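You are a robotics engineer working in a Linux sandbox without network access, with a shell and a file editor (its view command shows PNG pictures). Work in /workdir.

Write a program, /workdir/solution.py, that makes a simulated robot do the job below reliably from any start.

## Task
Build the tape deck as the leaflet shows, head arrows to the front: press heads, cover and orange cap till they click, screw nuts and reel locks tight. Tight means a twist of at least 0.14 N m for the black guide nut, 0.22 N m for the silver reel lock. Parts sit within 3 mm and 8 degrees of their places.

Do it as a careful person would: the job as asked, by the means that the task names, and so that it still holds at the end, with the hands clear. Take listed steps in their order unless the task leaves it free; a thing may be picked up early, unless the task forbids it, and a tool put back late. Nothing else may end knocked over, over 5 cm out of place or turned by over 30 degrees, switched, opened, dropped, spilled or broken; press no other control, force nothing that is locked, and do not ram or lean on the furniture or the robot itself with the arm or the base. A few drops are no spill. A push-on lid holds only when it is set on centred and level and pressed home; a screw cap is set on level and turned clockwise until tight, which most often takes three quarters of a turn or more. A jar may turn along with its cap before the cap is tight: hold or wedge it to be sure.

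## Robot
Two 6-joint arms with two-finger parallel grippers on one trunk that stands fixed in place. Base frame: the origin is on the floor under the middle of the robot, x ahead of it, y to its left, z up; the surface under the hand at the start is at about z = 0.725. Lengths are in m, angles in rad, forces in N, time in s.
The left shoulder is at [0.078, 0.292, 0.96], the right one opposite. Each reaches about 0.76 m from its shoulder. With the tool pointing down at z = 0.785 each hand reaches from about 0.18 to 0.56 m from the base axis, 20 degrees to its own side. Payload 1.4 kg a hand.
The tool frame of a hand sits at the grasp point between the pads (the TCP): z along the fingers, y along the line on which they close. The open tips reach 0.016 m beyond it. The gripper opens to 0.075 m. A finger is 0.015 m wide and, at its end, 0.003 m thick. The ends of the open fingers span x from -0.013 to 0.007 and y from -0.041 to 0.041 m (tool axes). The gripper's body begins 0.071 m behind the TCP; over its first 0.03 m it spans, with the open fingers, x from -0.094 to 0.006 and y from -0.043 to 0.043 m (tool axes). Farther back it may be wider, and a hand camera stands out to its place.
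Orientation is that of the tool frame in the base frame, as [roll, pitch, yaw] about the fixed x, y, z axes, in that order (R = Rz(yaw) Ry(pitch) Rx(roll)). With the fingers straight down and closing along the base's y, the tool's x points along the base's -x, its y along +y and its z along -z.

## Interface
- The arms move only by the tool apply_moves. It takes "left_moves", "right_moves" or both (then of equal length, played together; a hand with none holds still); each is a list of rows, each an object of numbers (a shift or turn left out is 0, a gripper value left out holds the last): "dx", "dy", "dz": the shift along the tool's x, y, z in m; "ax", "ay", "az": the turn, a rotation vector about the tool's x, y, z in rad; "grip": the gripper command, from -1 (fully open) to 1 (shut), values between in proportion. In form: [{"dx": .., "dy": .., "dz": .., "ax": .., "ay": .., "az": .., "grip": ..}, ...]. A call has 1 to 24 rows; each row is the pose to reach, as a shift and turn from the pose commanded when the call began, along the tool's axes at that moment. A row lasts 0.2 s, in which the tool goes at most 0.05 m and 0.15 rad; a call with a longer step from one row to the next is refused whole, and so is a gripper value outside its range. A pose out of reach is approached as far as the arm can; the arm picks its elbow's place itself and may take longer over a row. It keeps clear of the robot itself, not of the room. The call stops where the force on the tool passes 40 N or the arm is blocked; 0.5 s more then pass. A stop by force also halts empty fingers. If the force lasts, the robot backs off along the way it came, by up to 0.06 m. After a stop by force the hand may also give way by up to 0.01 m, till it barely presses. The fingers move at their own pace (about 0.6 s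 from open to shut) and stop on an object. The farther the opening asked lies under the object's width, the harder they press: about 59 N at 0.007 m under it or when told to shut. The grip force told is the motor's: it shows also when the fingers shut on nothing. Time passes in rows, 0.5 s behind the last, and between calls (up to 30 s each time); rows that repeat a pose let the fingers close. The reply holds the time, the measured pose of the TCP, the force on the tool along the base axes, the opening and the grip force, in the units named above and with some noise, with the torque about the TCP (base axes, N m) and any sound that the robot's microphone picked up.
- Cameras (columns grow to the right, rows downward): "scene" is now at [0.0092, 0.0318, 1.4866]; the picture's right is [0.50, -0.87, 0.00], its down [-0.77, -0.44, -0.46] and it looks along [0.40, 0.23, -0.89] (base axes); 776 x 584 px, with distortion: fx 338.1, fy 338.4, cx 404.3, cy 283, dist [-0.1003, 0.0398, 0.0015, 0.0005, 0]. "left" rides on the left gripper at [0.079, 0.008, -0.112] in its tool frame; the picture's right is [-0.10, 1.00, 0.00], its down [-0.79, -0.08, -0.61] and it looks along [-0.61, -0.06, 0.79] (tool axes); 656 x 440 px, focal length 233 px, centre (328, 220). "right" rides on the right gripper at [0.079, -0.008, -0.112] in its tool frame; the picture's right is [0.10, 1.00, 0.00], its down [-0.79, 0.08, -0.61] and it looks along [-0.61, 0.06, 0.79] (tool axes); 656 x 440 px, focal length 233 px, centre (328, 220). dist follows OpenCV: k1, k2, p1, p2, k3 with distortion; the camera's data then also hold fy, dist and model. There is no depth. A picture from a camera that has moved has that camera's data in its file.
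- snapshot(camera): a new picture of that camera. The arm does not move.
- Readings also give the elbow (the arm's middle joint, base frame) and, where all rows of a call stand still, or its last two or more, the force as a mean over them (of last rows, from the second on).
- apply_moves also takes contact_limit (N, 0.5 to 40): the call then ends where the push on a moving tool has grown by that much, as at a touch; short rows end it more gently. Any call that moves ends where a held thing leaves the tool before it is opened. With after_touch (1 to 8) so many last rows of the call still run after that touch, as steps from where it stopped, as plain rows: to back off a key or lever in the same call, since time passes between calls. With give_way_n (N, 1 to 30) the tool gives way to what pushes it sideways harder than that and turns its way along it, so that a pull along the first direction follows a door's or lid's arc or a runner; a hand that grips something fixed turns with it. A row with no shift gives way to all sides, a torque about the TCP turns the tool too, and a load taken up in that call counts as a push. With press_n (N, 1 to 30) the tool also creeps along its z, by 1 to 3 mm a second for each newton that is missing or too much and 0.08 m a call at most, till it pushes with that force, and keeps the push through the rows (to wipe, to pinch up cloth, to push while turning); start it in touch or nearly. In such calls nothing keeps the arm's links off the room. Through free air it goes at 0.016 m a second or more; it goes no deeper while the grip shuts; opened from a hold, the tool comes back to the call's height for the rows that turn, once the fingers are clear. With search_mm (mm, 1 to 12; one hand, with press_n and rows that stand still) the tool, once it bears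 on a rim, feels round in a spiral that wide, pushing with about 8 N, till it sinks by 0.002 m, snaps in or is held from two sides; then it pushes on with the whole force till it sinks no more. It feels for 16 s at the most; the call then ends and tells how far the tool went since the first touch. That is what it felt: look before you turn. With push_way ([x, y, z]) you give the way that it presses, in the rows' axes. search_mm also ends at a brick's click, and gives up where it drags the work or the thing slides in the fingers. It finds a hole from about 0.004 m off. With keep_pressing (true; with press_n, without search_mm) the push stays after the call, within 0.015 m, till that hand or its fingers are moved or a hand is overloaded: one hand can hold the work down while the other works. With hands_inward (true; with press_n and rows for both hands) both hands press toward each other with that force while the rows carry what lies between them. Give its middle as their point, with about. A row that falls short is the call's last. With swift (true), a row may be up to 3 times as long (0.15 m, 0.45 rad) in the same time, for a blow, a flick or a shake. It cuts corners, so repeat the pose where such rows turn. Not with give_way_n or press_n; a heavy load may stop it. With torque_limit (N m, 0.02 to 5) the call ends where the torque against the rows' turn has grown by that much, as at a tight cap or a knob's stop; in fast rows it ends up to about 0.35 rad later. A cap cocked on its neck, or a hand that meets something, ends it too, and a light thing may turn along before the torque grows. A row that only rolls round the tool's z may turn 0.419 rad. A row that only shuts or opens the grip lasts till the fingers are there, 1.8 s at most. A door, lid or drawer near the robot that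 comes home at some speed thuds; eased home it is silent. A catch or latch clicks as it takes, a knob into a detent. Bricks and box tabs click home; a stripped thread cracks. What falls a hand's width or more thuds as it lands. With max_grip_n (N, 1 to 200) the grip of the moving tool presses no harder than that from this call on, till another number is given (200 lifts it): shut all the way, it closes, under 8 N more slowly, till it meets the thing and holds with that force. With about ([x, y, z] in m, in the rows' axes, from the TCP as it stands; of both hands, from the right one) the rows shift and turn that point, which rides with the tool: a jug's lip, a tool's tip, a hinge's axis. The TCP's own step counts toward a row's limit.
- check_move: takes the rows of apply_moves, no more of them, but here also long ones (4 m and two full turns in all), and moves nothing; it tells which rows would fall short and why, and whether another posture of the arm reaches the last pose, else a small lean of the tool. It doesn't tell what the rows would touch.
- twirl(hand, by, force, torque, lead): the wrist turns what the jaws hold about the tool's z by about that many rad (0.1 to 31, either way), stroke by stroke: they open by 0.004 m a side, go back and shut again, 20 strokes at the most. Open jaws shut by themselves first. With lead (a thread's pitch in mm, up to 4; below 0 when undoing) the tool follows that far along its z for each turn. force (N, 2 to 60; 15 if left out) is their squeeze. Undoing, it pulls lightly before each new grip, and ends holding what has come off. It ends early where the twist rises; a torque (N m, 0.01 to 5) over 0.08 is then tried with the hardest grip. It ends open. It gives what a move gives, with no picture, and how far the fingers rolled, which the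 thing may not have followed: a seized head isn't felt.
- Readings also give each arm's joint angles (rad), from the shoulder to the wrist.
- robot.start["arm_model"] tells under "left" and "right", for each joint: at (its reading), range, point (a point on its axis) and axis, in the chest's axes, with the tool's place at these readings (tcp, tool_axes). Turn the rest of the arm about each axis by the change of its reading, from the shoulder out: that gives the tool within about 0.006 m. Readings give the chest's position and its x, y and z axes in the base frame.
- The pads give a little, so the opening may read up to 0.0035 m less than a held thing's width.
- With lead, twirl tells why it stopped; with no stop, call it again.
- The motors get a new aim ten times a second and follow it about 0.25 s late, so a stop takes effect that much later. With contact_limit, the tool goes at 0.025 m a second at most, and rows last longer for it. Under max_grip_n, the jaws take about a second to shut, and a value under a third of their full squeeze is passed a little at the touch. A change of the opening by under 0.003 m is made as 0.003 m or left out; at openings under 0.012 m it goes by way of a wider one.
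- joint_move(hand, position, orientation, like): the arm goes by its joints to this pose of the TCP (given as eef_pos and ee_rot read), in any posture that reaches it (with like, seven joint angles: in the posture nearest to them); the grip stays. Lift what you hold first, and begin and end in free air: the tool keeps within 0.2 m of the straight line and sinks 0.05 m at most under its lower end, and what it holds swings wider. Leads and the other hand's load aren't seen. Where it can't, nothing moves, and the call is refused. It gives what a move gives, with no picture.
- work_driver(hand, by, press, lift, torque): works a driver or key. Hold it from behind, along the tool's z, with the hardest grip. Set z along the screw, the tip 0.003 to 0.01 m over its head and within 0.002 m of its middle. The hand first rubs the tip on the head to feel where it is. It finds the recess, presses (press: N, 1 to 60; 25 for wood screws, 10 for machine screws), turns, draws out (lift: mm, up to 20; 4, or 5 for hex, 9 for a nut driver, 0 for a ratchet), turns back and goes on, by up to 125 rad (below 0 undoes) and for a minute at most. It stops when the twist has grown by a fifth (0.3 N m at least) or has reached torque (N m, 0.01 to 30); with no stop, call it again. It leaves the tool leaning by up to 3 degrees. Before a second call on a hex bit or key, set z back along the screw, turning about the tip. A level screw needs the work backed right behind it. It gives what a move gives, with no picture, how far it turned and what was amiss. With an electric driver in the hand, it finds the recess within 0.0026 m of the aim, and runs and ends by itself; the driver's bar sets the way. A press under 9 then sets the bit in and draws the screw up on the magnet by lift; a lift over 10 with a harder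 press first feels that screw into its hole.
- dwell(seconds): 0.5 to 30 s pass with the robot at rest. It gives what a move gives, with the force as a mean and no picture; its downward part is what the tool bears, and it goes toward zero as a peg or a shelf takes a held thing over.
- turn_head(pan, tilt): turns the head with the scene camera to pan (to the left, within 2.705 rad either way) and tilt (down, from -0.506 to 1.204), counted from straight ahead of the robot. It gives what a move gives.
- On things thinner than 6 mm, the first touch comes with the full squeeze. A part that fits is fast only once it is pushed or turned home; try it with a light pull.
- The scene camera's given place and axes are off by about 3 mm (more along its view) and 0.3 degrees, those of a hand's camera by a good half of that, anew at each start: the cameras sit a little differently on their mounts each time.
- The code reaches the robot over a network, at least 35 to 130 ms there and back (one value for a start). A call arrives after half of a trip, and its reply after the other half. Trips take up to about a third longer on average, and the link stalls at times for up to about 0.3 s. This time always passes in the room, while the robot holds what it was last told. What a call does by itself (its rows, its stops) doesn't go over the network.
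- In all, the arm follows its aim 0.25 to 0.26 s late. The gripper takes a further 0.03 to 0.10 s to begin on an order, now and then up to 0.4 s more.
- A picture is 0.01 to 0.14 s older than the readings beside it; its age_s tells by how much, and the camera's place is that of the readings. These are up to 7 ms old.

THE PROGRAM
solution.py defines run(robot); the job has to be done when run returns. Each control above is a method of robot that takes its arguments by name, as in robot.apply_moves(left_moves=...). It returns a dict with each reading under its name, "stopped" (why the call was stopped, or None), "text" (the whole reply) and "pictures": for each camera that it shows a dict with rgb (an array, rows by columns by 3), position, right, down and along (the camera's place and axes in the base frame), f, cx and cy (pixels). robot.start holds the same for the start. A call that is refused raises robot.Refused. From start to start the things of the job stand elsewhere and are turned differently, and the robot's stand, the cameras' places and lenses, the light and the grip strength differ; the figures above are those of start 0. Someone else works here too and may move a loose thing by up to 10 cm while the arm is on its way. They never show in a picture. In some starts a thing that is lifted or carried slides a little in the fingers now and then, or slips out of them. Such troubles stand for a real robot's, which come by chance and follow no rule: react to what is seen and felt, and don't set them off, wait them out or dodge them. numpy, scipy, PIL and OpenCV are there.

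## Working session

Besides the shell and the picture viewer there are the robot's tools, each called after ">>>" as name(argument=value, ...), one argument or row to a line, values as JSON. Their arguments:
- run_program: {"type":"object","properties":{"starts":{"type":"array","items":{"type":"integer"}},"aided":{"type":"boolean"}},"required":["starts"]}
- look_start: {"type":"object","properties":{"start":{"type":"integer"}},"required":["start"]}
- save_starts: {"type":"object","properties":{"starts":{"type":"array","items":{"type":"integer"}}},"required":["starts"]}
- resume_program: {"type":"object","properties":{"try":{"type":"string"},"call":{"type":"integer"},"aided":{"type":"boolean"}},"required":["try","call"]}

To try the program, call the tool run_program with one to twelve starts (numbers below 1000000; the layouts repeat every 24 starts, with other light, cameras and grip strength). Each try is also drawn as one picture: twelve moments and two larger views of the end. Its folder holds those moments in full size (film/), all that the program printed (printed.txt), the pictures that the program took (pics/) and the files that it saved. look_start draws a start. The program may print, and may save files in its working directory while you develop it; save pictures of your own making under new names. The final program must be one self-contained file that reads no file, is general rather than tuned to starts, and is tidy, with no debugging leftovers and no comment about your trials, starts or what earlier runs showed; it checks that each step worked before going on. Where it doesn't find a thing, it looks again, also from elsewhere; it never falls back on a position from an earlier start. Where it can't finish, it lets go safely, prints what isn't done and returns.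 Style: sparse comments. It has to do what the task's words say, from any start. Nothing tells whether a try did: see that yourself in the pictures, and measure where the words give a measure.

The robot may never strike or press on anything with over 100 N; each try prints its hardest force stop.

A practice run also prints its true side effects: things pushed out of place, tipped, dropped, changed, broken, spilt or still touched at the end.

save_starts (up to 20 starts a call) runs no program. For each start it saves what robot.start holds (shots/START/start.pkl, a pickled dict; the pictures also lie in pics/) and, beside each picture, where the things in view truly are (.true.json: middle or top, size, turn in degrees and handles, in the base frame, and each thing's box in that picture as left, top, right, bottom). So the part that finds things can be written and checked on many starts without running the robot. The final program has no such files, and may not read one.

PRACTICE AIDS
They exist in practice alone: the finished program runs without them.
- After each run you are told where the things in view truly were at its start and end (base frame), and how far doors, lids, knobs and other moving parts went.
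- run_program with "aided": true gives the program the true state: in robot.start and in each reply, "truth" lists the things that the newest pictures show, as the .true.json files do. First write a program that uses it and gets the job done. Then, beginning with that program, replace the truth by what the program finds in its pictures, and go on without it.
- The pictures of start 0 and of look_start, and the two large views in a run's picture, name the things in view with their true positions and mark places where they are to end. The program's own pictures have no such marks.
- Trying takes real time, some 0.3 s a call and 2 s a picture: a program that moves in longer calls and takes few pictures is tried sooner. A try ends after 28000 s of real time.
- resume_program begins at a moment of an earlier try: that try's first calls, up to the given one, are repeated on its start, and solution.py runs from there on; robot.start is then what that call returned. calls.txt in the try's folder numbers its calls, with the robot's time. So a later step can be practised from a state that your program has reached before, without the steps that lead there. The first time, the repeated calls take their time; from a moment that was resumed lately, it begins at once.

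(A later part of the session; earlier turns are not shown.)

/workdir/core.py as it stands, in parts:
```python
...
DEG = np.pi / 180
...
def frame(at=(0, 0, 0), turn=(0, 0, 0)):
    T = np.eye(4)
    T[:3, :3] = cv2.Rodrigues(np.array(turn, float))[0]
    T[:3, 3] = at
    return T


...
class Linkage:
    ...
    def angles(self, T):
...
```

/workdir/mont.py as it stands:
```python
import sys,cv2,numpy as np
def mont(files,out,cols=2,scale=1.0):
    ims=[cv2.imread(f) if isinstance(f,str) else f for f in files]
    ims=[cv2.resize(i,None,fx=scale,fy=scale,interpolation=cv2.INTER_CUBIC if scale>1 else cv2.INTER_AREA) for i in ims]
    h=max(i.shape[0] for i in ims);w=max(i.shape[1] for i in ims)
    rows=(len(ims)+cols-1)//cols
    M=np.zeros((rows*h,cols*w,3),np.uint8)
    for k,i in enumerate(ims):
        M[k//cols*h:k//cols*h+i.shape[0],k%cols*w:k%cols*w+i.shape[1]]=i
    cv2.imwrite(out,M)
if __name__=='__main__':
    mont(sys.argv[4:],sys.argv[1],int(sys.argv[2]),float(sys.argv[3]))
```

```bash
cd /workdir; sed -n '106,$p' runs/009_start7/out.txt | grep -vE "look (hover|above|close|at|gripped)|moved|truth-model| at " | cut -c1-420 | head -210
```

```text
233   down -0.8 [ 1.04 -0.25  1.95  0.02 -0.2   0.06] [-0.19  0.08  0.74] 17.1
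234   down -3.8 [ 1.23  0.03  1.51 -0.1  -0.31  0.05] [ 1.76 -0.36  3.59] 17.1
235   down -11.8 [ 1.33  0.22  0.9  -0.11 -0.31  0.05] [ 2.06 -0.57  6.35] 17.1
236   down -19.8 [ 1.32  0.22  0.1  -0.11 -0.31  0.05] [ 1.09 -0.51 10.85] 17.1
237   down -27.8 [ 1.42  0.51 -0.51 -0.11 -0.3   0.05] [-0.54 -0.09 14.12] 17.1
238   down -35.8 [ 1.33 -0.53 -1.13 -0.05 -0.36 -0.06] [-0.35  0.34 18.58] 17.1
239   down -43.8 [ 1.42  0.14 -1.83 -0.05 -0.36  0.06] [-0.07 -0.1  21.5 ] 17.1
240   down -51.8 [ 1.42  0.14 -2.64 -0.06 -0.36  0.06] [-3.89 -0.54 25.4 ] 17.1
241   down -59.8 [ 1.61 -0.06 -3.38 -0.06 -0.47  0.06] [-3.72  0.24 28.58] 17.1
242   down -67.8 [ 1.02 -0.54 -5.61  0.   -0.19  0.07] [-4.03  0.04 31.74] 17.1
243   down -75.8 [-0.08 -0.54 -8.35 -0.01  0.1   0.01] [-4.44  0.37 34.8 ] 17.1
244   look down 37 0.13 [0. 0. 0. 0. 0. 0.]
244   truth-seat [ 2.  -0.   2.2  0.   1. ]
248   look after 309 0.91 [ 0.17  0.2  -0.02  0.09 -0.04 -0.  ]
248   FINAL green playback head [ 2.   2.   2.2  1.  23. ]
248 MISSING head cover
248 == 4 capstan sleeve cost 19.45 pitch 0.0 [-32.09  62.15 -29.11 -36.52  -0.67   1.24] [-12.22  42.43  -6.66 -39.25  -0.67   0.69]
265   gripped 11.7 57.6 [-1.39 -0.47 -0.29  0.    0.   -0.  ]
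266   truth [ 0.47 -0.38 -0.22  0.01  0.  ]
306   start [ 0.56 -0.4   0.15] [-4.2  0.7  0.3]
307   down 22.9 [ 1.04 -0.73 25.19 -0.15 -0.2   0.01] [0.3  0.02 1.28] 11.7
308   down 19.9 [ 0.92 -0.67 22.43 -0.08 -0.1   0.01] [0.48 0.   0.65] 11.7
309   down 16.9 [ 1.98 -0.45 19.21 -0.1  -0.15  0.  ] [ 0.6  -0.36  1.85] 11.7
310   down 13.9 [ 2.07 -0.77 18.99 -0.12 -0.26 -0.  ] [ 1.27 -0.06  3.22] 11.7
311   down 5.9 [ 2.17 -0.69 18.49 -0.12 -0.26 -0.  ] [ 5.35 -1.27  7.55] 11.7
312   look down 239 0.83 [-0.33 -0.37  0.68  0.08  0.01 -0.07]
312   truth-seat [ 2.  -1.  19.7 19.   0. ]
316   look after 297 0.84 [ 0.73  0.02 -0.82  0.01 -0.11 -0.  ]
316   FINAL capstan sleeve [ 14.   -4.  -11.3 -31.  112. ]
316 == 5 rubber pinch roller cost 27.37 pitch 0.0 [-41.45  64.81 -33.42 -34.84  -0.68 -68.73] [-11.3   36.25   4.42 -44.12  -0.68  27.66]
333   gripped 26.7 58.4 [ 1.15 -1.19 -1.46 -0.    0.    0.01]
334   truth [-2.04  0.52 -0.19 -1.04  0.  ]
368   start [ 0.02 -0.1   0.02] [-3.5  1.5 -0.2]
369   down 22.3 [ 0.51 -0.21 24.31 -0.23  0.02 -0.16] [-1.18 -0.44  0.75] 26.7
370   down 19.3 [ 1.48 -0.24 21.95 -0.22 -0.22 -0.05] [-0.92 -0.16  1.19] 26.7
371   down 16.3 [ 2.36 -0.36 19.34 -0.27 -0.29 -0.06] [-0.05 -0.25  1.57] 26.7
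372   down 13.3 [ 2.25 -0.76 18.3  -0.3  -0.41 -0.06] [ 1.05 -0.46  3.8 ] 26.7
373   down 5.3 [ 2.25 -0.57 17.91 -0.3  -0.41 -0.06] [ 2.39 -0.68  6.78] 26.7
374   look down 217 0.96 [ 0.05 -0.31  0.65  0.11 -0.08 -0.09]
374   truth-seat [  2.  -1.  19. 129.   1.]
378   look after 244 0.91 [ 0.13 -0.39 -0.41 -0.01 -0.03 -0.07]
378   FINAL rubber pinch roller [  26.  -12.  -10. -165.  164.]
378 MISSING orange roller cap
378 == 7 brass spacer cost 25.59 pitch 0.0 [ 55.69  61.13 -22.83 -41.8   -0.73  -1.04] [ 15.84  41.49  -2.33 -42.66  -0.73  -0.25]
392   gripped 13.5 58.3 [ 1.79 -0.74 -1.57 -0.01 -0.01  0.  ]
393   truth [-0.17 -0.15  1.12 -2.04  0.  ]
434   start [0.36 0.36 1.15] [-3.  -0.3 -0.4]
435   down 33.4 [ 1.04  0.66 36.87  0.21 -0.35  0.08] [2.26 0.72 0.99] 13.5
436   down 30.4 [ 0.63  0.58 34.87  0.2  -0.35 -0.04] [-2.48 -0.36  0.58] 13.5
437   down 22.4 [ 1.89  1.4  29.1   0.33 -0.55  0.03] [ 0.32 -0.09  3.21] 13.5
438   down 14.4 [ 1.98  1.41 28.68  0.29 -0.62  0.08] [3.65 1.05 6.76] 13.5
439   look down 213 0.83 [-0.01 -0.25  0.6  -0.14 -0.05  0.05]
439   truth-seat [  2.   2.  30. 147.   1.]
443   look after 262 0.87 [ 0.83 -0.04 -0.03  0.07 -0.17 -0.02]
443   FINAL brass spacer [  36.   27.   -3. -126.   90.]
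443 == 8 brass spacer cost 31.8 pitch 0.0 [-66.27  65.83 -32.07 -37.11  -0.44 -68.18] [-23.1   45.47  -9.26 -39.57  -0.44   1.02]
459   gripped 13.8 57.4 [-1.49  1.42 -4.22  0.    0.   -0.  ]
460   truth [-1.06  1.45 -0.11 -0.06  0.  ]
494   start [-0.66  0.19 -0.56] [-0.9  0.3 -0.5]
495   down 33.4 [ 0.71 -0.43 36.36 -0.06 -0.18 -0.01] [-3.43  1.59 -0.18] 13.8
496   down 30.4 [ 1.58 -0.78 35.45 -0.14 -0.22  0.1 ] [-1.19  0.44  1.29] 13.8
497   down 22.4 [ 1.86 -1.4  29.34 -0.23 -0.55  0.04] [-0.07  0.29  2.32] 13.8
498   down 14.4 [ 2.43 -1.06 28.65 -0.23 -0.54  0.04] [ 3.14 -1.43  6.36] 13.8
499   look down 163 0.8 [-0.25  0.43  0.36  0.13  0.01  0.03]
499   truth-seat [  2.  -1.  30. 157.   1.]
503   look after 219 0.78 [ 0.3  -0.23 -0.57 -0.03 -0.04 -0.08]
503   FINAL brass spacer [  -1.   -0.   -5. -179.    0.]
503 == 9 guide roller cost 15.05 pitch 0.0 [ 40.99  48.1    3.25 -54.9   -0.68  -0.9 ] [ 15.73  40.56  -3.18 -40.93  -0.68  -0.16]
520   gripped 0.0 41.9 [ -8.36   5.14 -11.8    0.01   0.02   0.  ]
521   truth [-31.53 -34.88  -0.29 143.     0.  ]
546   start [-0.59  0.14 -0.19] [0.2 0.5 1. ]
547   down 23.4 [-1.72 -0.16 23.73  0.    0.22  0.07] [ 0.92 -0.05  1.04] 0.0
548   down 20.4 [-1.04 -0.17 21.79  0.04  0.12  0.07] [1.84 0.49 2.33] 0.0
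549   down 17.4 [-1.04  0.02 21.59  0.04  0.12  0.07] [1.81 0.78 4.17] 0.0
550   down 9.4 [-0.95 -0.57 20.87  0.05  0.06 -0.05] [3.26 1.   6.94] 0.0
551   look down 207 0.81 [-0.05 -0.75  0.46 -0.14 -0.   -0.05]
551   truth-seat [-109.  100.  -77.  171.    0.]
555   look after 260 0.88 [ 0.45  0.05 -0.05  0.04 -0.1  -0.02]
555   FINAL guide roller [-109.  100.  -77.  171.    0.]
555 == 10 guide roller cost 14.21 pitch 0.0 [-43.93  42.58  14.61 -60.6   -0.44   1.9 ] [-23.14  44.65 -10.08 -37.99  -0.44   1.08]
568   gripped 24.3 57.7 [-1.19  0.51 -2.45  0.    0.   -0.  ]
569   truth [ 0.11 -0.18 -0.33  0.06  0.  ]
603   start [ 0.79  0.49 -0.09] [ 1.2 -1.6  0.5]
604   down 23.4 [-0.52  0.69 24.37 -0.07  0.15  0.04] [-1.48  0.62  0.44] 24.3
605   down 20.4 [-0.64  0.61 21.69 -0.1   0.1   0.05] [ 2.22 -1.36  0.69] 24.3
606   down 17.4 [-0.27  0.14 19.16 -0.19 -0.11  0.06] [ 0.25 -0.27  1.08] 24.3
607   down 14.4 [-0.95 -0.22 17.93 -0.1   0.1   0.06] [-4.98  1.94  1.14] 24.3
608   down 11.4 [-0.94 -0.41 17.53 -0.1   0.1  -0.05] [-0.21 -0.22  2.71] 24.3
609   down 3.4 [-1.53 -0.19  5.55 -0.18  0.26  0.08] [ 1.29 -0.51  0.75] 24.3
610   down 0.4 [-2.24 -0.46  1.5  -0.14  0.36  0.14] [0.   0.23 0.25] 24.3
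611   down -2.6 [-1.95 -0.56 -0.97 -0.12  0.42  0.15] [-1.08  0.38  0.97] 24.3
612   down -5.6 [-1.47 -0.26 -3.75 -0.12  0.42  0.15] [ 2.11 -0.97  0.87] 24.3
613   down -8.6 [-1.59 -0.06 -5.35 -0.15  0.37  0.15] [-0.3   0.09  1.93] 24.3
614   down -11.6 [-1.59 -0.06 -5.55 -0.15  0.37  0.15] [ 0.75 -0.38  2.81] 24.3
615   down -19.6 [-1.39 -0.16 -6.54 -0.15  0.37  0.15] [ 0.57 -0.61  6.68] 24.3
616   look down 131 0.85 [-0.07  0.43  0.49  0.12 -0.02  0.02]
616   truth-seat [  -1.   -0.   -5. -131.    1.]
620   look after 179 0.84 [ 0.47 -0.08 -0.74 -0.07 -0.05 -0.04]
620   FINAL guide roller [  -1.   -0.   -5. -131.    0.]
620 == 11 black guide nut cost 23.21 pitch 0.0 [ 40.94  59.21 -22.28 -40.45  -0.63 -14.4 ] [ 15.74  39.05  -4.81 -37.76  -0.63  -0.18]
633   gripped 0.0 44.5 [-0.79 -1.3  -0.7  -0.01  0.   -0.  ]
634   truth [ 42.86 -44.52  -0.45   0.     0.  ]
671   start [-0.44  0.17 -0.74] [-0.1  0.2 -0.3]
672   down 7.4 [ 0.52  0.97  8.48  0.14 -0.29 -0.  ] [ 0.82 -0.08  1.44] 0.0
673   down 4.4 [ 0.27  0.69  5.55  0.15 -0.33 -0.  ] [1.35 0.37 1.56] 0.0
674   down 1.4 [-0.25  0.7   4.34  0.15 -0.33  0.  ] [-1.13 -0.55  2.24] 0.0
675   down -1.6 [-0.15  0.8   4.14  0.15 -0.33  0.  ] [1.86 0.23 4.03] 0.0
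676   down -9.6 [ 0.04  1.19  3.44  0.15 -0.33  0.  ] [3.38 1.07 8.22] 0.0
677   look down 208 0.81 [-0.01 -0.7   0.45 -0.12 -0.01 -0.03]
677   truth-seat [  1.  147.  -81.5   0.    0. ]
679    !! twirl the jaws are shut, and hold nothing {'fingers rolled': 0.0, 'strokes': 0}
679   TWIRL clock: 679.6
left_eef_pos: [0.4388, 0.407, 0.8373]
left_ee_rot: [-3.135, 0.066, -2.87]
left_contact_force: [1.1, 0.0, 2.6]
left_mean force: [0.54, -0.15, 2.54]
left_ft_torque: [0.02, 0.06, -0.01]
left_finger_gap: 0.0
left_gripper_force: 44.5
left_joint angles: [-0.278, 0.672, 0.0, 1.489, 0.915, 1.564, -0.005]
left_elbow: [0.237, 0.3511, 1.1671]
right_eef_pos: [0.1471, -0.6059, 1.1147]
right_ee_rot: [3.141, 0.702, 1.845]
right_contact_force: [0.1, 0.4, -0.5]
right_mean force: [0.07, -0.09, -0.12]
right_ft_torque: [0.03, 0.02, 0.02]
right_finger_gap: 0.075
right_gripper_force: 0.2
right_joint angles: [-1.293, -0.195, 0.0, 1.566, 1.072, 1.573, 0.002]
right_elbow: [0.051, -0.2699, 1.2189]
chest position: [0.0002, 0.0, 0.9599]
chest axes: [[1.0, 0.0, 0.0], [0.0, 1.0, 0.0], [0.0, 0.0, 1.0]]
head pan, tilt: [0.36, 0.934]
fingers rolled: 0.0
strokes: 0
stopped: the jaws are shut, and hold nothin
680   look twirled 215 0.83 [-0.03  0.01 -0.09  0.05  0.02 -0.03]
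680   truth-seat [  1.  147.  -81.5   0.    0. ] [ 0.03  0.64  4.88  0.   -0.01  0.  ]
681    !! twirl the jaws are shut, and hold nothing {'fingers rolled': 0.0, 'strokes': 0}
681   TWIRL clock: 681.9
left_eef_pos: [0.4388, 0.407, 0.8373]
left_ee_rot: [-3.135, 0.066, -2.87]
left_contact_force: [0.9, 0.3, 3.8]
left_mean force: [0.42, -0.16, 2.46]
left_ft_torque: [0.04, 0.06, 0.0]
left_finger_gap: 0.0
left_gripper_force: 44.5
left_joint angles: [-0.278, 0.672, 0.0, 1.489, 0.915, 1.564, -0.005]
left_elbow: [0.237, 0.3511, 1.1671]
right_eef_pos: [0.1471, -0.6059, 1.1147]
right_ee_rot: [3.141, 0.702, 1.845]
right_contact_force: [0.3, -0.5, 0.6]
right_mean force: [0.11, 0.04, 0.11]
right_ft_torque: [0.01, 0.02, -0.01]
right_finger_gap: 0.075
right_gripper_force: 0.1
right_joint angles: [-1.293, -0.195, 0.0, 1.566, 1.072, 1.573, 0.002]
right_elbow: [0.051, -0.2699, 1.2189]
chest position: [0.0002, 0.0, 0.9599]
chest axes: [[1.0, 0.0, 0.0], [0.0, 1.0, 0.0], [0.0, 0.0, 1.0]]
head pan, tilt: [0.36, 0.934]
fingers rolled: 0.0
strokes: 0
stopped: the jaws are shut, and hold nothing
682   look twirled 214 0.83 [ 0.03 -0.06 -0.02  0.02  0.   -0.01]
682   truth-seat [  1.  147.  -81.5   0.    0. ] [ 0.04  0.61  4.85  0.   -0.01  0.  ]
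683    !! twirl the jaws are shut, and hold nothing {'fingers rolled': 0.0, 'strokes': 0}
683   TWIRL clock: 684.2
left_eef_pos: [0.4388, 0.407, 0.8373]
left_ee_rot: [-3.135, 0.066, -2.87]
left_contact_force: [0.1, -0.4, 2.8]
left_mean force: [0.39, 0.02, 2.46]
left_ft_torque: [-0.01, 0.04, -0.01]
left_finger_gap: 0.0
left_gripper_force: 44.9
left_joint angles: [-0.278, 0.672, 0.0, 1.489, 0.915, 1.564, -0.005]
left_elbow: [0.237, 0.3511, 1.1671]
right_eef_pos: [0.1471, -0.6059, 1.1147]
right_ee_rot: [3.141, 0.702, 1.845]
right_contact_force: [0.1, 0.4, 1.0]
right_mean force: [-0.1, 0.04, -0.13]
right_ft_torque: [0.0, -0.05, 0.01]
right_finger_gap: 0.075
right_gripper_force: 0.1
right_joint angles: [-1.293, -0.195, 0.0, 1.566, 1.072, 1.573, 0.002]
right_elbow: [0.051, -0.2699, 1.2189]
chest position: [0.0002, 0.0, 0.9599]
chest axes: [[1.0, 0.0, 0.0], [0.0, 1.0, 0.0], [0.0, 0.0, 1.0]]
head pan, tilt: [0.36, 0.934]
fingers rolled: 0.0
strokes: 0
stopped: the jaws are shut, and hold nothing
684   look twirled 215 0.83 [ 0.03 -0.07 -0.    0.01 -0.   -0.01]
684   truth-seat [  1.  147.  -81.5   0.    0. ] [ 0.05  0.59  4.84  0.   -0.01  0.  ]
687   look after 255 0.88 [ 0.49 -0.27 -0.06  0.02 -0.09 -0.04]
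687   FINAL black guide nut [  1.  147.  -81.5   0.    0. ]
687 == 12 black guide nut cost 27.53 pitch 0.0 [-43.4   67.19 -37.88 -32.73  -0.48  43.14] [-23.08  43.23 -11.78 -34.87  -0.48   1.07]
704   gripped 24.6 58.3 [-0.79  0.47 -2.15  0.    0.   -0.  ]
705   truth [-0.02  2.52  0.21 -0.04  0.  ]
739   start [-0.04 -0.03  0.22] [ 8.7 -4.1  0. ]
740   down 7.4 [ 0.54 -0.18  8.67 -0.23 -0.15  0.08] [-1.19  0.29  0.48] 24.6
741   down 4.4 [ 0.63 -0.37  6.67 -0.24 -0.33  0.09] [ 1.25 -0.84  0.63] 24.6
742   down 1.4 [-0.09  0.02  4.33 -0.21 -0.22  0.04] [-1.55  0.13  0.46] 24.6
743   down -1.6 [-1.01 -0.08  2.36 -0.32 -0.18  0.04] [0.23 0.12 0.69] 24.6
744   down -4.6 [-0.82 -0.09  0.57 -0.32 -0.18  0.16] [ 2.   -1.09  2.49] 24.6
745   down -12.6 [-0.43  0.1   0.08 -0.33 -0.18  0.16] [ 1.75 -1.41  5.21] 24.6
746   look down 154 0.85 [-0.24 -0.1   0.34  0.11 -0.03 -0.03]
746   truth-seat [ -2.   -0.    1.5 -19.    0. ]
748    !! twirl the arm has no room for the strokes {'fingers rolled': 1.798, 'strokes': 5}
748   TWIRL clock: 778.6
```

```bash
cd /workdir; cat > dev/lg.py <<'E'
import pickle,cv2,numpy as np,sys,glob
sys.path.insert(0,'/workdir')
from mont import mont
np.set_printoptions(suppress=True,precision=2,linewidth=200)
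def rundir(r): return glob.glob(f'/workdir/runs/{r}*')[0]
def load(r):
    d=rundir(r);L=pickle.load(open(d+'/log.pkl','rb'))
    for e in L['log']: e['dir']=d
    return L
def picture(e):
    p=dict(e['pic']);p['rgb']=cv2.imread(f"{e['dir']}/pics/{p['n']:03d}_{p['cam']}.png")[...,::-1].copy();return p
def crop(e,box=(248,190,408,310),z=3,txt=True):
    im=picture(e)['rgb'][::-1,::-1,::-1][box[1]:box[3],box[0]:box[2]];im=cv2.resize(im,None,fx=z,fy=z,interpolation=cv2.INTER_CUBIC)
    if txt: cv2.putText(im,f"{e['pic']['n']} {e['tag']}",(4,14),0,.5,(0,255,255),1)
    return im
E
python - <<'E'
import sys;sys.path.insert(0,'dev')
from lg import *
L=load('009')['log'];N={e['pic']['n']:e for e in L}
mont([crop(N[n]) for n in (37,39,73,92,96,147,166,170,225)],'v/a.png',3)
E
```

```text
[ WARN:0@0.061] global loadsave.cpp:275 findDecoder imread_('/workdir/runs/009_start7/pics/039_left.png'): can't open/read file: check file path/integrity
Traceback (most recent call last):
  File "<stdin>", line 4, in <module>
  File "/workdir/dev/lg.py", line 13, in crop
    im=picture(e)['rgb'][::-1,::-1,::-1][box[1]:box[3],box[0]:box[2]];im=cv2.resize(im,None,fx=z,fy=z,interpolation=cv2.INTER_CUBIC)
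       ~~~~~~~^^^
  File "/workdir/dev/lg.py", line 11, in picture
    p=dict(e['pic']);p['rgb']=cv2.imread(f"{e['dir']}/pics/{p['n']:03d}_{p['cam']}.png")[...,::-1].copy();return p
                              ~~~~~~~~~~~~~~~~~~~~~~~~~~~~~~~~~~~~~~~~~~~~~~~~~~~~~~~~~~^^^^^^^^^^
TypeError: 'NoneType' object is not subscriptable
```

View /workdir/v/a.png

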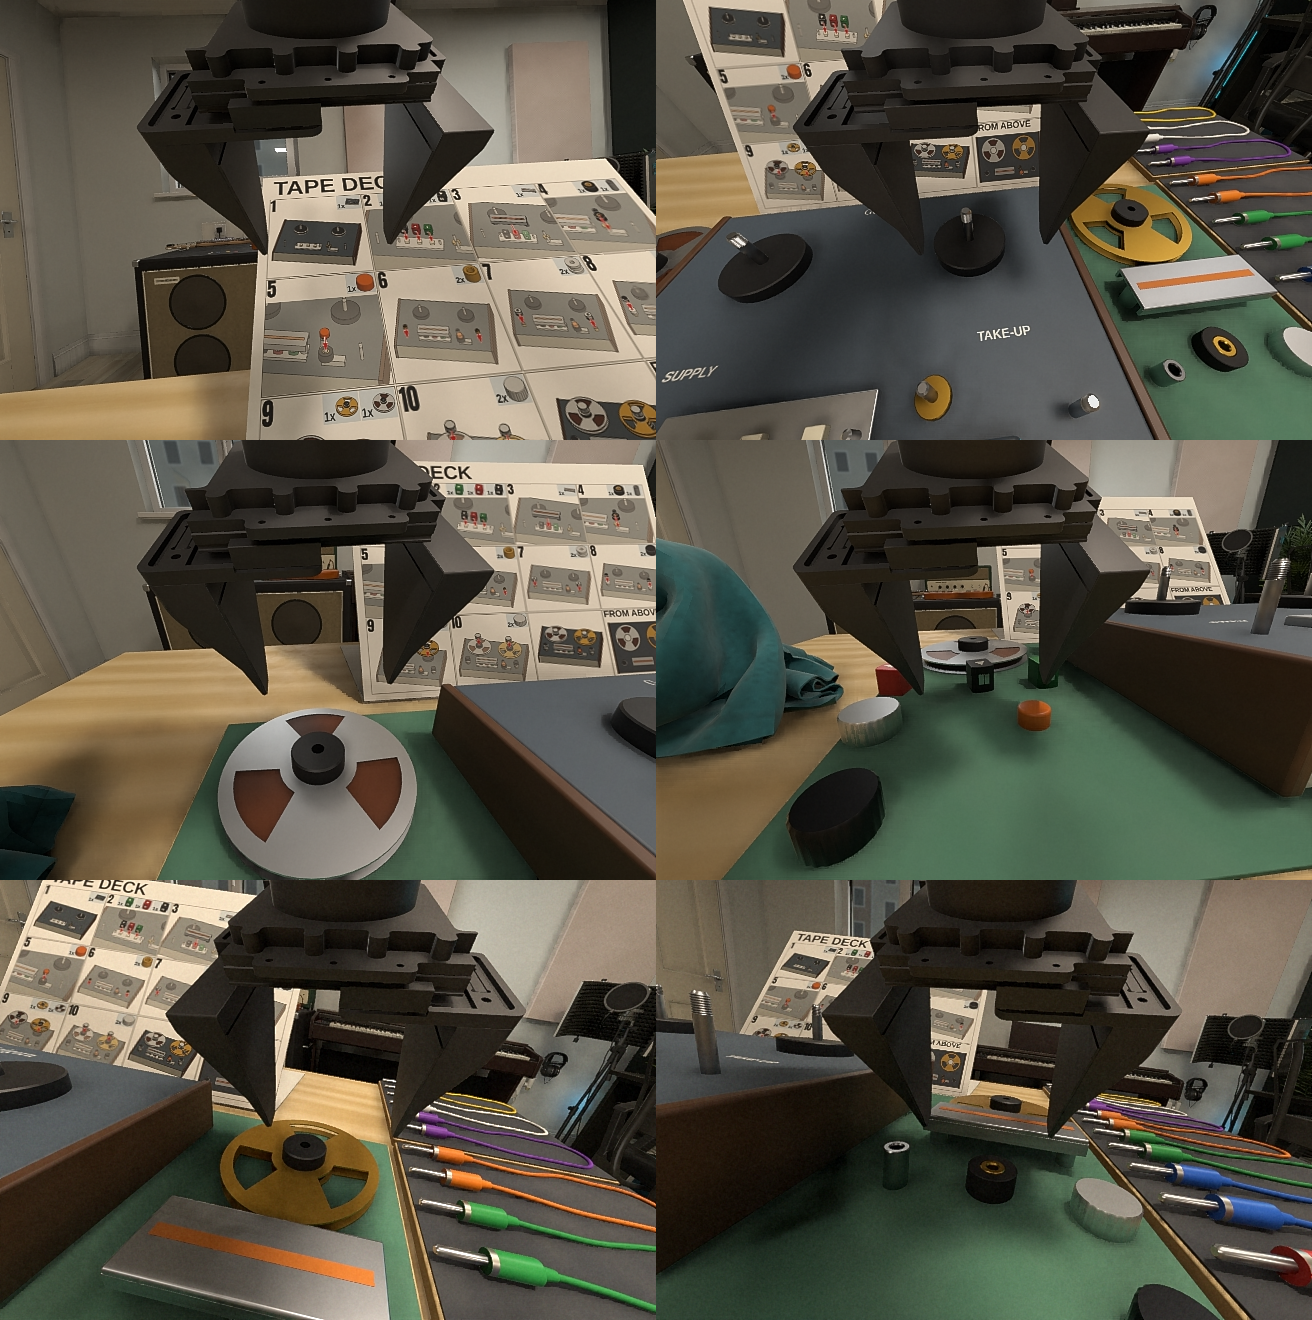

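```bash
cd /workdir; ls runs/009_start7/pics | grep png | tr '\n' ' ' | cut -c1-900; echo; ls -la --time-style=full-iso runs/009_start7/ | head -12;  grep -E "twirl|FINAL|seat|==" runs/009_start7/out.txt | tail -24 | cut -c1-200; cat > dev/dyn.py <<'E'
import sys;sys.path.insert(0,'/workdir/dev')
from lg import *
from core import *
def series(r,side='left'):
    L=load(r);k=Linkage(side);rp=lambda r:frame(np.array(r[side+'_eef_pos'])*1e3,Rotation.from_euler('xyz',r[side+'_ee_rot']).as_rotvec())
    aim=rp(L['start']);S=[]
    for n,name,kw,r in L['calls']:
        if name=='snapshot': continue
        rows=kw.get(side+'_moves');path=[]
        if rows:
            path=[aim@frame([x[a]*1e3 for a in('dx','dy','dz')],[x[a] for a in('ax','ay','az')]) for x in rows];aim=path[-1]
        if r['stopped'] or name not in('apply_moves','dwell'): aim=rp(r)
        S.append(dict(n=n,path=[k.angles(T) for T in path],qa=k.angles(aim),q=k.angles(rp(r)),aim=aim,T=rp(r),t=r['clock'],F=np.array(r[side+'_contact_force']),M=np.array(r[side+'_ft_torque']),r=r,kw=kw))
    return S
if __name__=='__main__':
    S=series(sys.argv[1]);a,b=map(int,sys.argv[2:4])
    for p,s in zip(S,S[1:]):
        if a<=s['n']<=b: print(s['n'],len(s['path']),'daim',(s['qa']-p['qa'])/DEG,'dq',(s['q']-p['q'])/DEG,'lag',(s['qa']-s['q'])/DEG,s['F'])
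E
python dev/dyn.py 009 267 311
```

```text
000_left.png 000_right.png 000_scene.png 004_scene.png 006_left.png 009_left.png 013_left.png 015_left.png 018_left.png 020_left.png 024_left.png 026_left.png 029_left.png 037_left.png 045_left.png 047_left.png 059_left.png 066_left.png 073_left.png 079_left.png 086_left.png 1006_left.png 1010_left.png 1012_left.png 1019_left.png 1026_left.png 1028_left.png 1040_left.png 1046_left.png 1052_left.png 1058_left.png 1065_left.png 1081_left.png 1085_left.png 1087_left.png 109_left.png 114_left.png 117_left.png 124_left.png 132_left.png 134_left.png 147_left.png 153_left.png 160_left.png 164_left.png 171_left.png 192_left.png 197_left.png 200_left.png 208_left.png 215_left.png 217_left.png 230_left.png 237_left.png 243_left.png 249_left.png 256_left.png 276_left.png 281_left.png 283_left.png 291_left.png 298_left.png 300_left.png 313_left.png 319_left.png 325_left.png 331_left.png 337_left.png

total 4128
drwxr-xr-x  4 agent agent    4096 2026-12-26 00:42:10.529551110 +0000 .
drwxr-xr-x 11 agent agent    4096 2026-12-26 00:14:08.773489643 +0000 ..
-rw-r--r--  1 agent agent   24020 1970-01-01 00:00:00.000000000 +0000 calls.txt
drwxr-xr-x  2 agent agent    4096 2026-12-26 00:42:10.433551107 +0000 film
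-rw-r--r--  1 agent agent 1569504 1970-01-01 00:00:00.000000000 +0000 film.png
-rw-r--r--  1 agent agent 2512525 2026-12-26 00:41:28.329549568 +0000 log.pkl
-rw-r--r--  1 agent agent   39323 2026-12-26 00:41:28.293549566 +0000 out.txt
drwxr-xr-x  2 agent agent   16384 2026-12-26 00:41:28.252952242 +0000 pics
-rw-r--r--  1 agent agent       0 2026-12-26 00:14:09.077883095 +0000 printed.txt
-rw-r--r--  1 agent agent   37940 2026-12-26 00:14:08.775981613 +0000 solution.py
746   truth-seat [ -2.   -0.    1.5 -19.    0. ]
748    !! twirl the arm has no room for the strokes {'fingers rolled': 1.798, 'strokes': 5}
749   look twirled 89 0.82 [ 0.67  0.9  -0.43  0.01 -0.03  0.12]
749   truth-seat [  -2.    -0.     1.5 -119.     0. ] [-5.32 -3.48 -8.55  0.01  0.01 -2.19]
750    !! twirl the arm has no room for the strokes {'fingers rolled': 0.052, 'strokes': 3}
751   look twirled 88 0.82 [ 0.22  0.76 -0.25 -0.02  0.02  0.15]
751   truth-seat [  -2.    -0.     1.5 -119.     0. ] [ -9.49  -5.61 -14.23  -0.     0.02  -2.2 ]
752    !! twirl the grip shut on nothing {'fingers rolled': 0.0, 'strokes': 0}
753   look twirled 76 0.77 [-0.29 -0.56  0.19 -0.06  0.01 -0.02]
753   truth-seat [  -2.    -0.     1.5 -119.     0. ] [-17.49 -10.05 -18.7   -0.03   0.03  -2.22]
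756   FINAL black guide nut [  -2.    -0.     1.5 -119.     0. ]
756 == 13 full silver reel cost 43.0 pitch 30.0 [ 24.6   63.23 -30.73 -66.04  -0.88  -0.17] [  6.71  35.13   5.07 -73.74  -0.69   0.17]
811   truth-seat [ 38. 178. -66.   4.   0.]
815   FINAL full silver reel [ 38. 178. -66.   4.   0.]
815 == 14 empty gold reel cost 50.37 pitch 35.0 [-30.82  66.59 -35.46 -68.52   9.35  15.1 ] [-12.76  33.95   9.34 -81.93  -0.41   0.87]
875   truth-seat [ 8. -1. 28.  1.  1.]
878   truth-seat [14. -3. 30.  1.  6.]
882   FINAL empty gold reel [-1. -0. -4. 15.  0.]
882 == 15 silver reel lock cost 29.78 pitch 10.0 [ 38.79  60.99 -26.88 -47.65  -0.72  -0.69] [  6.7   53.99 -34.13 -33.41  -0.58   0.14]
948   truth-seat [ -95.  254.  -88. -137.    0.]
952   FINAL silver reel lock [ -95.  254.  -88. -137.    0.]
952 == 16 silver reel lock cost 33.79 pitch 15.0 [-42.72  62.84 -30.44 -51.19  -0.39   1.51] [-12.98  50.21 -27.1  -41.9   -0.61   0.7 ]
1022   truth-seat [-32.   8. -16.  27.   1.]
1026   FINAL silver reel lock [-33.  10. -16.  16.   0.]
267 14 daim [ 19.65 -22.12  18.65   3.8    0.01  -0.43] dq [ 19.55 -22.74  18.42   4.1   -0.15  -0.53] lag [ 0.17  0.23  0.36 -0.22  0.13  0.08] [ 0.5 -0.3  1. ]
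268 1 daim [ 0.5   0.32  0.4  -0.28  0.14 -0.14] dq [ 0.38  0.2   0.89 -0.58  0.11  0.02] lag [ 0.29  0.34 -0.13  0.07  0.17 -0.08] [ 4.6 -1.3  0.6]
269 1 daim [ 0.12  0.11 -0.49  0.3   0.04 -0.16] dq [ 0.17  0.21 -0.26  0.28 -0.01 -0.05] lag [ 0.25  0.25 -0.37  0.1   0.21 -0.19] [-10.2   1.8  -1.3]
270 1 daim [-0.05 -0.1  -0.23  0.02  0.04 -0.11] dq [ 0.03  0.29 -0.81  0.29  0.   -0.03] lag [ 0.17 -0.14  0.21 -0.17  0.26 -0.26] [-2.6  0.  -0.1]
271 1 daim [-0.08 -0.39  0.58 -0.27  0.04 -0.08] dq [-0.02 -0.05  0.06 -0.01  0.    0.02] lag [ 0.11 -0.48  0.73 -0.43  0.3  -0.36] [-4.6  0.3 -1.1]
272 1 daim [-0.06 -0.34  0.52 -0.26  0.04 -0.1 ] dq [-0.14 -0.52  1.3  -0.66  0.1  -0.26] lag [ 0.19 -0.31 -0.05 -0.02  0.24 -0.19] [ 3.6 -0.9 -0.2]
273 1 daim [ 0.08  0.18 -0.78  0.4  -0.06  0.16] dq [ 0.01  0.01 -0.6   0.47  0.   -0.01] lag [ 0.26 -0.14 -0.23 -0.1   0.18 -0.02] [-4.   0.8 -1.6]
274 1 daim [ 0.07  0.17 -0.18 -0.07 -0.06  0.17] dq [ 0.06 -0.   -0.13 -0.16  0.02  0.23] lag [ 0.27  0.04 -0.28 -0.01  0.11 -0.08] [-2.7  1.3  0.2]
275 1 daim [ 0.01  0.17 -0.05  0.09 -0.07 -0.06] dq [ 0.08  0.01 -0.05  0.03  0.    0.04] lag [ 0.21  0.2  -0.29  0.05  0.03 -0.18] [ 1.1 -0.3 -0.4]
276 1 daim [-0.07  0.16 -0.01  0.06 -0.08 -0.09] dq [-0.09 -0.08  0.14 -0.18 -0.   -0.03] lag [ 0.23  0.43 -0.44  0.28 -0.05 -0.24] [ 1.2 -0.6  0.4]
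277 1 daim [ 0.02  0.24 -0.15  0.24 -0.08 -0.07] dq [ 0.13  0.18 -0.06  0.16 -0.18 -0.13] lag [ 0.12  0.49 -0.53  0.36  0.06 -0.18] [-2.8  0.9 -0.1]
279 1 daim [ 0.03  0.79  0.77 -1.37 -0.05  0.02] dq [-0.08  0.98  0.22 -0.8   0.06  0.08] lag [ 0.23  0.3   0.01 -0.21 -0.05 -0.24] [-0.7 -0.2  0.9]
280 1 daim [ 0.09 -0.22  0.56 -0.55 -0.13 -0.03] dq [ 0.04 -0.02  0.31 -0.4  -0.   -0.04] lag [ 0.27  0.1   0.26 -0.36 -0.18 -0.23] [1.1 0.  0.5]
281 1 daim [ 0.04 -0.2   0.25 -0.15 -0.12  0.01] dq [-0.03  0.13  0.46 -0.35 -0.18 -0.08] lag [ 0.34 -0.22  0.05 -0.15 -0.12 -0.14] [-5.3  1.  -0.1]
282 1 daim [ 0.07 -0.33 -0.21  0.2   0.06  0.09] dq [ 0.28 -0.21 -0.08  0.   -0.12 -0.16] lag [ 0.13 -0.34 -0.08  0.04  0.06  0.12] [ 3.7 -1.2  0.1]
283 1 daim [-0.22 -0.11 -0.13  0.19  0.19  0.25] dq [-0.28  0.07 -0.03  0.13  0.31  0.39] lag [ 0.18 -0.52 -0.18  0.1  -0.06 -0.02] [ 3.7 -0.9 -0.1]
285 1 daim [-0.15 -0.24 -0.12  0.19  0.01 -0.11] dq [ 0.11 -0.21  0.01  0.03 -0.23 -0.05] lag [-0.08 -0.56 -0.3   0.26  0.18 -0.08] [-0.9  0.1 -2.3]
286 1 daim [-0.16 -0.09 -0.07  0.11  0.15 -0.05] dq [-0.25 -0.15 -0.05  0.26  0.18  0.08] lag [ 0.02 -0.49 -0.33  0.11  0.16 -0.21] [-0.3 -0.4 -2.2]
287 1 daim [ 0.11  0.06 -0.02 -0.15 -0.02 -0.13] dq [ 0.07  0.06 -0.19  0.07 -0.07 -0.18] lag [ 0.06 -0.49 -0.16 -0.11  0.2  -0.16] [-0.9  0.1 -2. ]
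288 1 daim [ 0.04  0.    0.17 -0.22  0.05  0.05] dq [ 0.04  0.04 -0.15 -0.    0.01  0.07] lag [ 0.05 -0.53  0.15 -0.32  0.24 -0.18] [-1.1 -0.3 -0.6]
289 1 daim [-0.01 -0.04  0.31 -0.22  0.04 -0.02] dq [ 0.02 -0.01 -0.02 -0.03 -0.01 -0.14] lag [ 0.02 -0.56  0.49 -0.51  0.29 -0.06] [1.1 0.  0.2]
291 1 daim [-0.12  0.07  0.48 -0.49  0.    0.08] dq [-0.09  0.07  0.42 -0.49  0.01  0.09] lag [-0.01 -0.56  0.55 -0.51  0.29 -0.07] [ 2.4  0.3 -0.1]
292 1 daim [-0.04 -0.03  0.05  0.05  0.04  0.05] dq [-0.   -0.02  0.05 -0.03  0.    0.  ] lag [-0.05 -0.58  0.56 -0.43  0.33 -0.03] [ 1.8  0.1 -0.4]
293 1 daim [-0.04 -0.02  0.    0.08  0.04  0.05] dq [-0.01  0.   -0.    0.   -0.01 -0.11] lag [-0.08 -0.6   0.57 -0.35  0.38  0.13] [ 2.1 -0.4  0.9]
294 1 daim [-0.03 -0.02  0.01  0.08  0.05  0.15] dq [-0.   -0.02  0.04 -0.02  0.    0.  ] lag [-0.11 -0.6   0.54 -0.25  0.43  0.28] [2.7 0.5 0. ]
296 1 daim [-0.12  0.11 -0.11  0.07 -0.    0.08] dq [-0.1  -0.15  0.45 -0.25  0.01  0.1 ] lag [-0.13 -0.34 -0.03  0.07  0.42  0.26] [ 2.8  0.1 -0.2]
297 1 daim [-0.01  0.18 -0.53  0.35  0.02  0.07] dq [-0.04  0.07 -0.13  0.18 -0.   -0.02] lag [-0.1  -0.23 -0.42  0.25  0.44  0.35] [-1.1  0.3 -1.1]
298 1 daim [ 0.04  0.11 -0.39  0.18  0.02  0.09] dq [-0.01  0.06 -0.89  0.32  0.15  0.46] lag [-0.06 -0.18  0.08  0.1   0.3  -0.02] [-2.2  0.7 -0.1]
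299 1 daim [ 0.05  0.06  0.5  -0.15 -0.12 -0.37] dq [ 0.04  0.04  0.08  0.17 -0.03 -0.44] lag [-0.05 -0.16  0.49 -0.22  0.21  0.05] [-1.6  1.4 -0.2]
300 1 daim [ 0.02  0.02  0.42 -0.32 -0.09  0.07] dq [-0.04 -0.06  0.56 -0.39  0.12  0.04] lag [ 0.   -0.09  0.35 -0.15  0.01  0.08] [0.4 0.  0.8]
302 1 daim [ 0.06  0.06  0.11 -0.2  -0.2  -0.04] dq [-0.02 -0.    0.13 -0.12  0.    0.02] lag [ 0.08 -0.03  0.33 -0.23 -0.19  0.01] [1.9 0.2 0.4]
303 1 daim [ 0.1   0.13 -0.16  0.04 -0.25 -0.02] dq [ 0.15  0.    0.03  0.01 -0.63 -0.03] lag [ 0.04  0.1   0.14 -0.2   0.19  0.02] [ 0.4 -0.3  1.3]
304 1 daim [-0.03  0.13 -0.19  0.02  0.39  0.01] dq [-0.03  0.14 -0.14  0.06  0.34  0.03] lag [ 0.04  0.09  0.09 -0.25  0.23  0.  ] [-3.   0.4 -0.7]
305 1 daim [ 0.01 -0.01 -0.05 -0.05  0.05 -0.02] dq [-0.    0.11 -0.12  0.01  0.    0.  ] lag [ 0.05 -0.04  0.17 -0.31  0.28 -0.02] [-2.   1.2 -0.9]
306 1 daim [ 0.01 -0.13  0.08 -0.06  0.05 -0.02] dq [-0.01  0.   -0.18  0.07  0.    0.01] lag [ 0.06 -0.17  0.42 -0.43  0.32 -0.05] [-4.2  0.7  0.3]
307 4 daim [ 0.    0.21  0.35 -0.56  0.   -0.  ] dq [-0.   -0.05  0.24 -0.43 -0.05  0.  ] lag [ 0.07  0.09  0.53 -0.57  0.38 -0.06] [-0.3  0.1  2. ]
308 4 daim [ 0.    0.22  0.34 -0.56  0.   -0.  ] dq [-0.01  0.29  0.19 -0.36  0.06  0.01] lag [ 0.08  0.02  0.68 -0.77  0.33 -0.07] [0.1 0.8 0.6]
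309 4 daim [ 0.    0.23  0.33 -0.56  0.   -0.  ] dq [ 0.07  0.4   0.06 -0.52 -0.   -0.07] lag [ 0.01 -0.16  0.95 -0.81  0.34 -0.  ] [ 0.3 -0.1  0.9]
310 4 daim [ 0.01  0.23  0.32 -0.56  0.01 -0.  ] dq [-0.04 -0.06  0.14 -0.19  0.    0.04] lag [ 0.06  0.14  1.13 -1.17  0.34 -0.04] [0.8 0.8 2.4]
311 5 daim [ 0.    0.64  0.81 -1.46  0.   -0.  ] dq [ 0.02  0.05  0.03 -0.08 -0.   -0.02] lag [ 0.05  0.72  1.92 -2.55  0.34 -0.02] [ 5.9 -1.2  7.2]
```

```bash
cd /workdir; cat > dev/lg.py <<'E'
import pickle,cv2,numpy as np,sys,glob,os
sys.path.insert(0,'/workdir')
from mont import mont
np.set_printoptions(suppress=True,precision=2,linewidth=200)
def rundir(r): return glob.glob(f'/workdir/runs/{r}*')[0]
def load(r):
    d=rundir(r);L=pickle.load(open(d+'/log.pkl','rb'))
    F=sorted((f for f in os.listdir(d+'/pics') if f.endswith('png') and not f.startswith('000')),key=lambda f:int(f.split('_')[0]))
    sn=[c[0] for c in L['calls'] if c[1]=='snapshot']
    if len(F)!=len(sn): print('pics',len(F),len(sn))
    M=dict(zip(sn,F))
    for e in L['log']: e['file']=d+'/pics/'+M.get(e['pic']['n'],'')
    return L
def picture(e):
    p=dict(e['pic']);p['rgb']=cv2.imread(e['file'])[...,::-1].copy();return p
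def crop(e,box=(248,190,408,310),z=3,txt=True):
    im=picture(e)['rgb'][::-1,::-1,::-1][box[1]:box[3],box[0]:box[2]];im=cv2.resize(im,None,fx=z,fy=z,interpolation=cv2.INTER_CUBIC)
    if txt: cv2.putText(im,f"{e['pic']['n']} {e['tag']}",(4,14),0,.5,(0,255,255),1)
    return im
E
python - <<'E'
import sys;sys.path.insert(0,'dev')
from lg import *
L=load('009')['log'];N={e['pic']['n']:e for e in L}
mont([crop(N[n],(268,205,388,305),3.5) for n in (37,73,96,147,187,225,264,301,332,391,567,703)if n in N],'v/a.png',3)
print([(e['pic']['n'],e['tag']) for e in L if e['tag'] in('at',)])
E
```

```text
[(37, 'at'), (112, 'at'), (187, 'at'), (264, 'at'), (332, 'at'), (391, 'at'), (458, 'at'), (519, 'at'), (567, 'at'), (632, 'at'), (703, 'at'), (766, 'at'), (831, 'at'), (898, 'at'), (968, 'at')]
```

View /workdir/v/a.png

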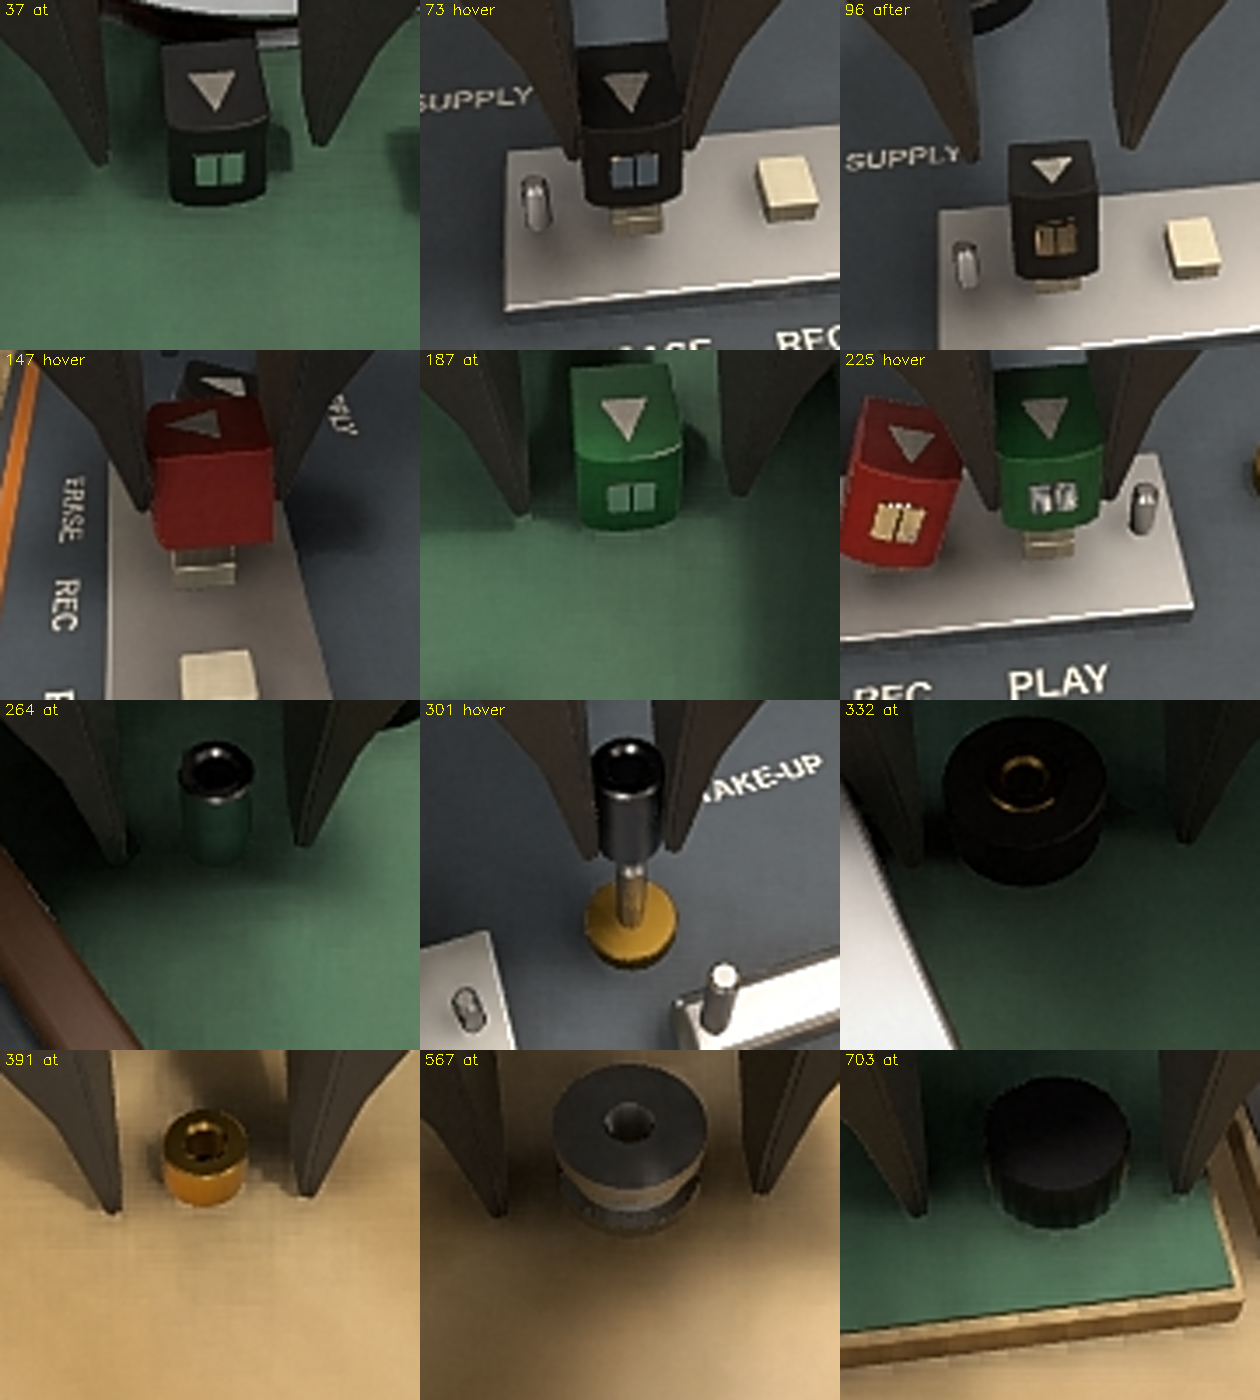

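```bash
cd /workdir; grep -E "moved| at |gripped [0-9]|==" runs/009_start7/out.txt | grep -v look | tail -32 | cut -c1-120; python - <<'E'
import sys;sys.path.insert(0,'dev')
from lg import *
L=load('009')['log'];N={e['pic']['n']:e for e in L}
ks=[e for e in L if e['tag'] in('above','at') and e['pic']['n']>500 and not 556<e['pic']['n']<570 and not 690<e['pic']['n']<710]
mont([crop(e,(168,160,488,400),1.1) for e in ks],'v/a.png',4)
E
```

```text
503 == 9 guide roller cost 15.05 pitch 0.0 [ 40.99  48.1    3.25 -54.9   -0.68  -0.9 ] [ 15.73  40.56  -3.18 -40.93  -0.
505   moved [0. 0. 0. 0. 0. 0.]
518   at [ -2.57  -2.04 -11.64  -0.01   0.01  -0.  ] [-0.6  1.5 14.3]
520   gripped 0.0 41.9 [ -8.36   5.14 -11.8    0.01   0.02   0.  ]
555 == 10 guide roller cost 14.21 pitch 0.0 [-43.93  42.58  14.61 -60.6   -0.44   1.9 ] [-23.14  44.65 -10.08 -37.99  -0
557   moved [0. 0. 0. 0. 0. 0.]
566   at [-0.25  0.22 -2.19 -0.   -0.    0.  ] [-0.3  1.1  8.4]
568   gripped 24.3 57.7 [-1.19  0.51 -2.45  0.    0.   -0.  ]
620 == 11 black guide nut cost 23.21 pitch 0.0 [ 40.94  59.21 -22.28 -40.45  -0.63 -14.4 ] [ 15.74  39.05  -4.81 -37.76 
622   moved [0. 0. 0. 0. 0. 0.]
631   at [ 0.11 -0.66 -0.59  0.   -0.   -0.  ] [-2.  -1.7  3.7]
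633   gripped 0.0 44.5 [-0.79 -1.3  -0.7  -0.01  0.   -0.  ]
687 == 12 black guide nut cost 27.53 pitch 0.0 [-43.4   67.19 -37.88 -32.73  -0.48  43.14] [-23.08  43.23 -11.78 -34.87 
689   moved [0. 0. 0. 0. 0. 0.]
702   at [-0.35  0.89 -1.94  0.01  0.    0.  ] [-4.1  3.2  4.8]
704   gripped 24.6 58.3 [-0.79  0.47 -2.15  0.    0.   -0.  ]
756 == 13 full silver reel cost 43.0 pitch 30.0 [ 24.6   63.23 -30.73 -66.04  -0.88  -0.17] [  6.71  35.13   5.07 -73.74
760   moved [0. 0. 0. 0. 0. 0.]
765   at [ 0.24  0.26 -0.34 -0.    0.   -0.  ] [-1.5 -1.9  1.4]
767   gripped 35.1 58.0 [ 0.12 -0.53 -0.63 -0.    0.   -0.  ]
815 == 14 empty gold reel cost 50.37 pitch 35.0 [-30.82  66.59 -35.46 -68.52   9.35  15.1 ] [-12.76  33.95   9.34 -81.93
817   moved [0. 0. 0. 0. 0. 0.]
830   at [-1.25  0.2  -1.37  0.    0.   -0.  ] [ 4.5 -4.   4.9]
832   gripped 34.2 56.8 [-1.38  1.4  -1.81  0.01  0.01 -0.  ]
882 == 15 silver reel lock cost 29.78 pitch 10.0 [ 38.79  60.99 -26.88 -47.65  -0.72  -0.69] [  6.7   53.99 -34.13 -33.4
884   moved [0. 0. 0. 0. 0. 0.]
897   at [  9.85  -4.26 -10.43  -0.04  -0.04   0.01] [-2.8 -2.3 12.2]
899   gripped 0.0 44.6 [  3.45   1.02 -11.    -0.03  -0.02   0.01]
952 == 16 silver reel lock cost 33.79 pitch 15.0 [-42.72  62.84 -30.44 -51.19  -0.39   1.51] [-12.98  50.21 -27.1  -41.9
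954   moved [1. 0. 0. 0. 0. 0.]
967   at [11.42 -5.03  0.14 -0.01 -0.04 -0.01] [-4.7  3.  13.3]
969   gripped 29.4 58.0 [ 8.54 -6.6   0.36 -0.02 -0.04 -0.01]
```

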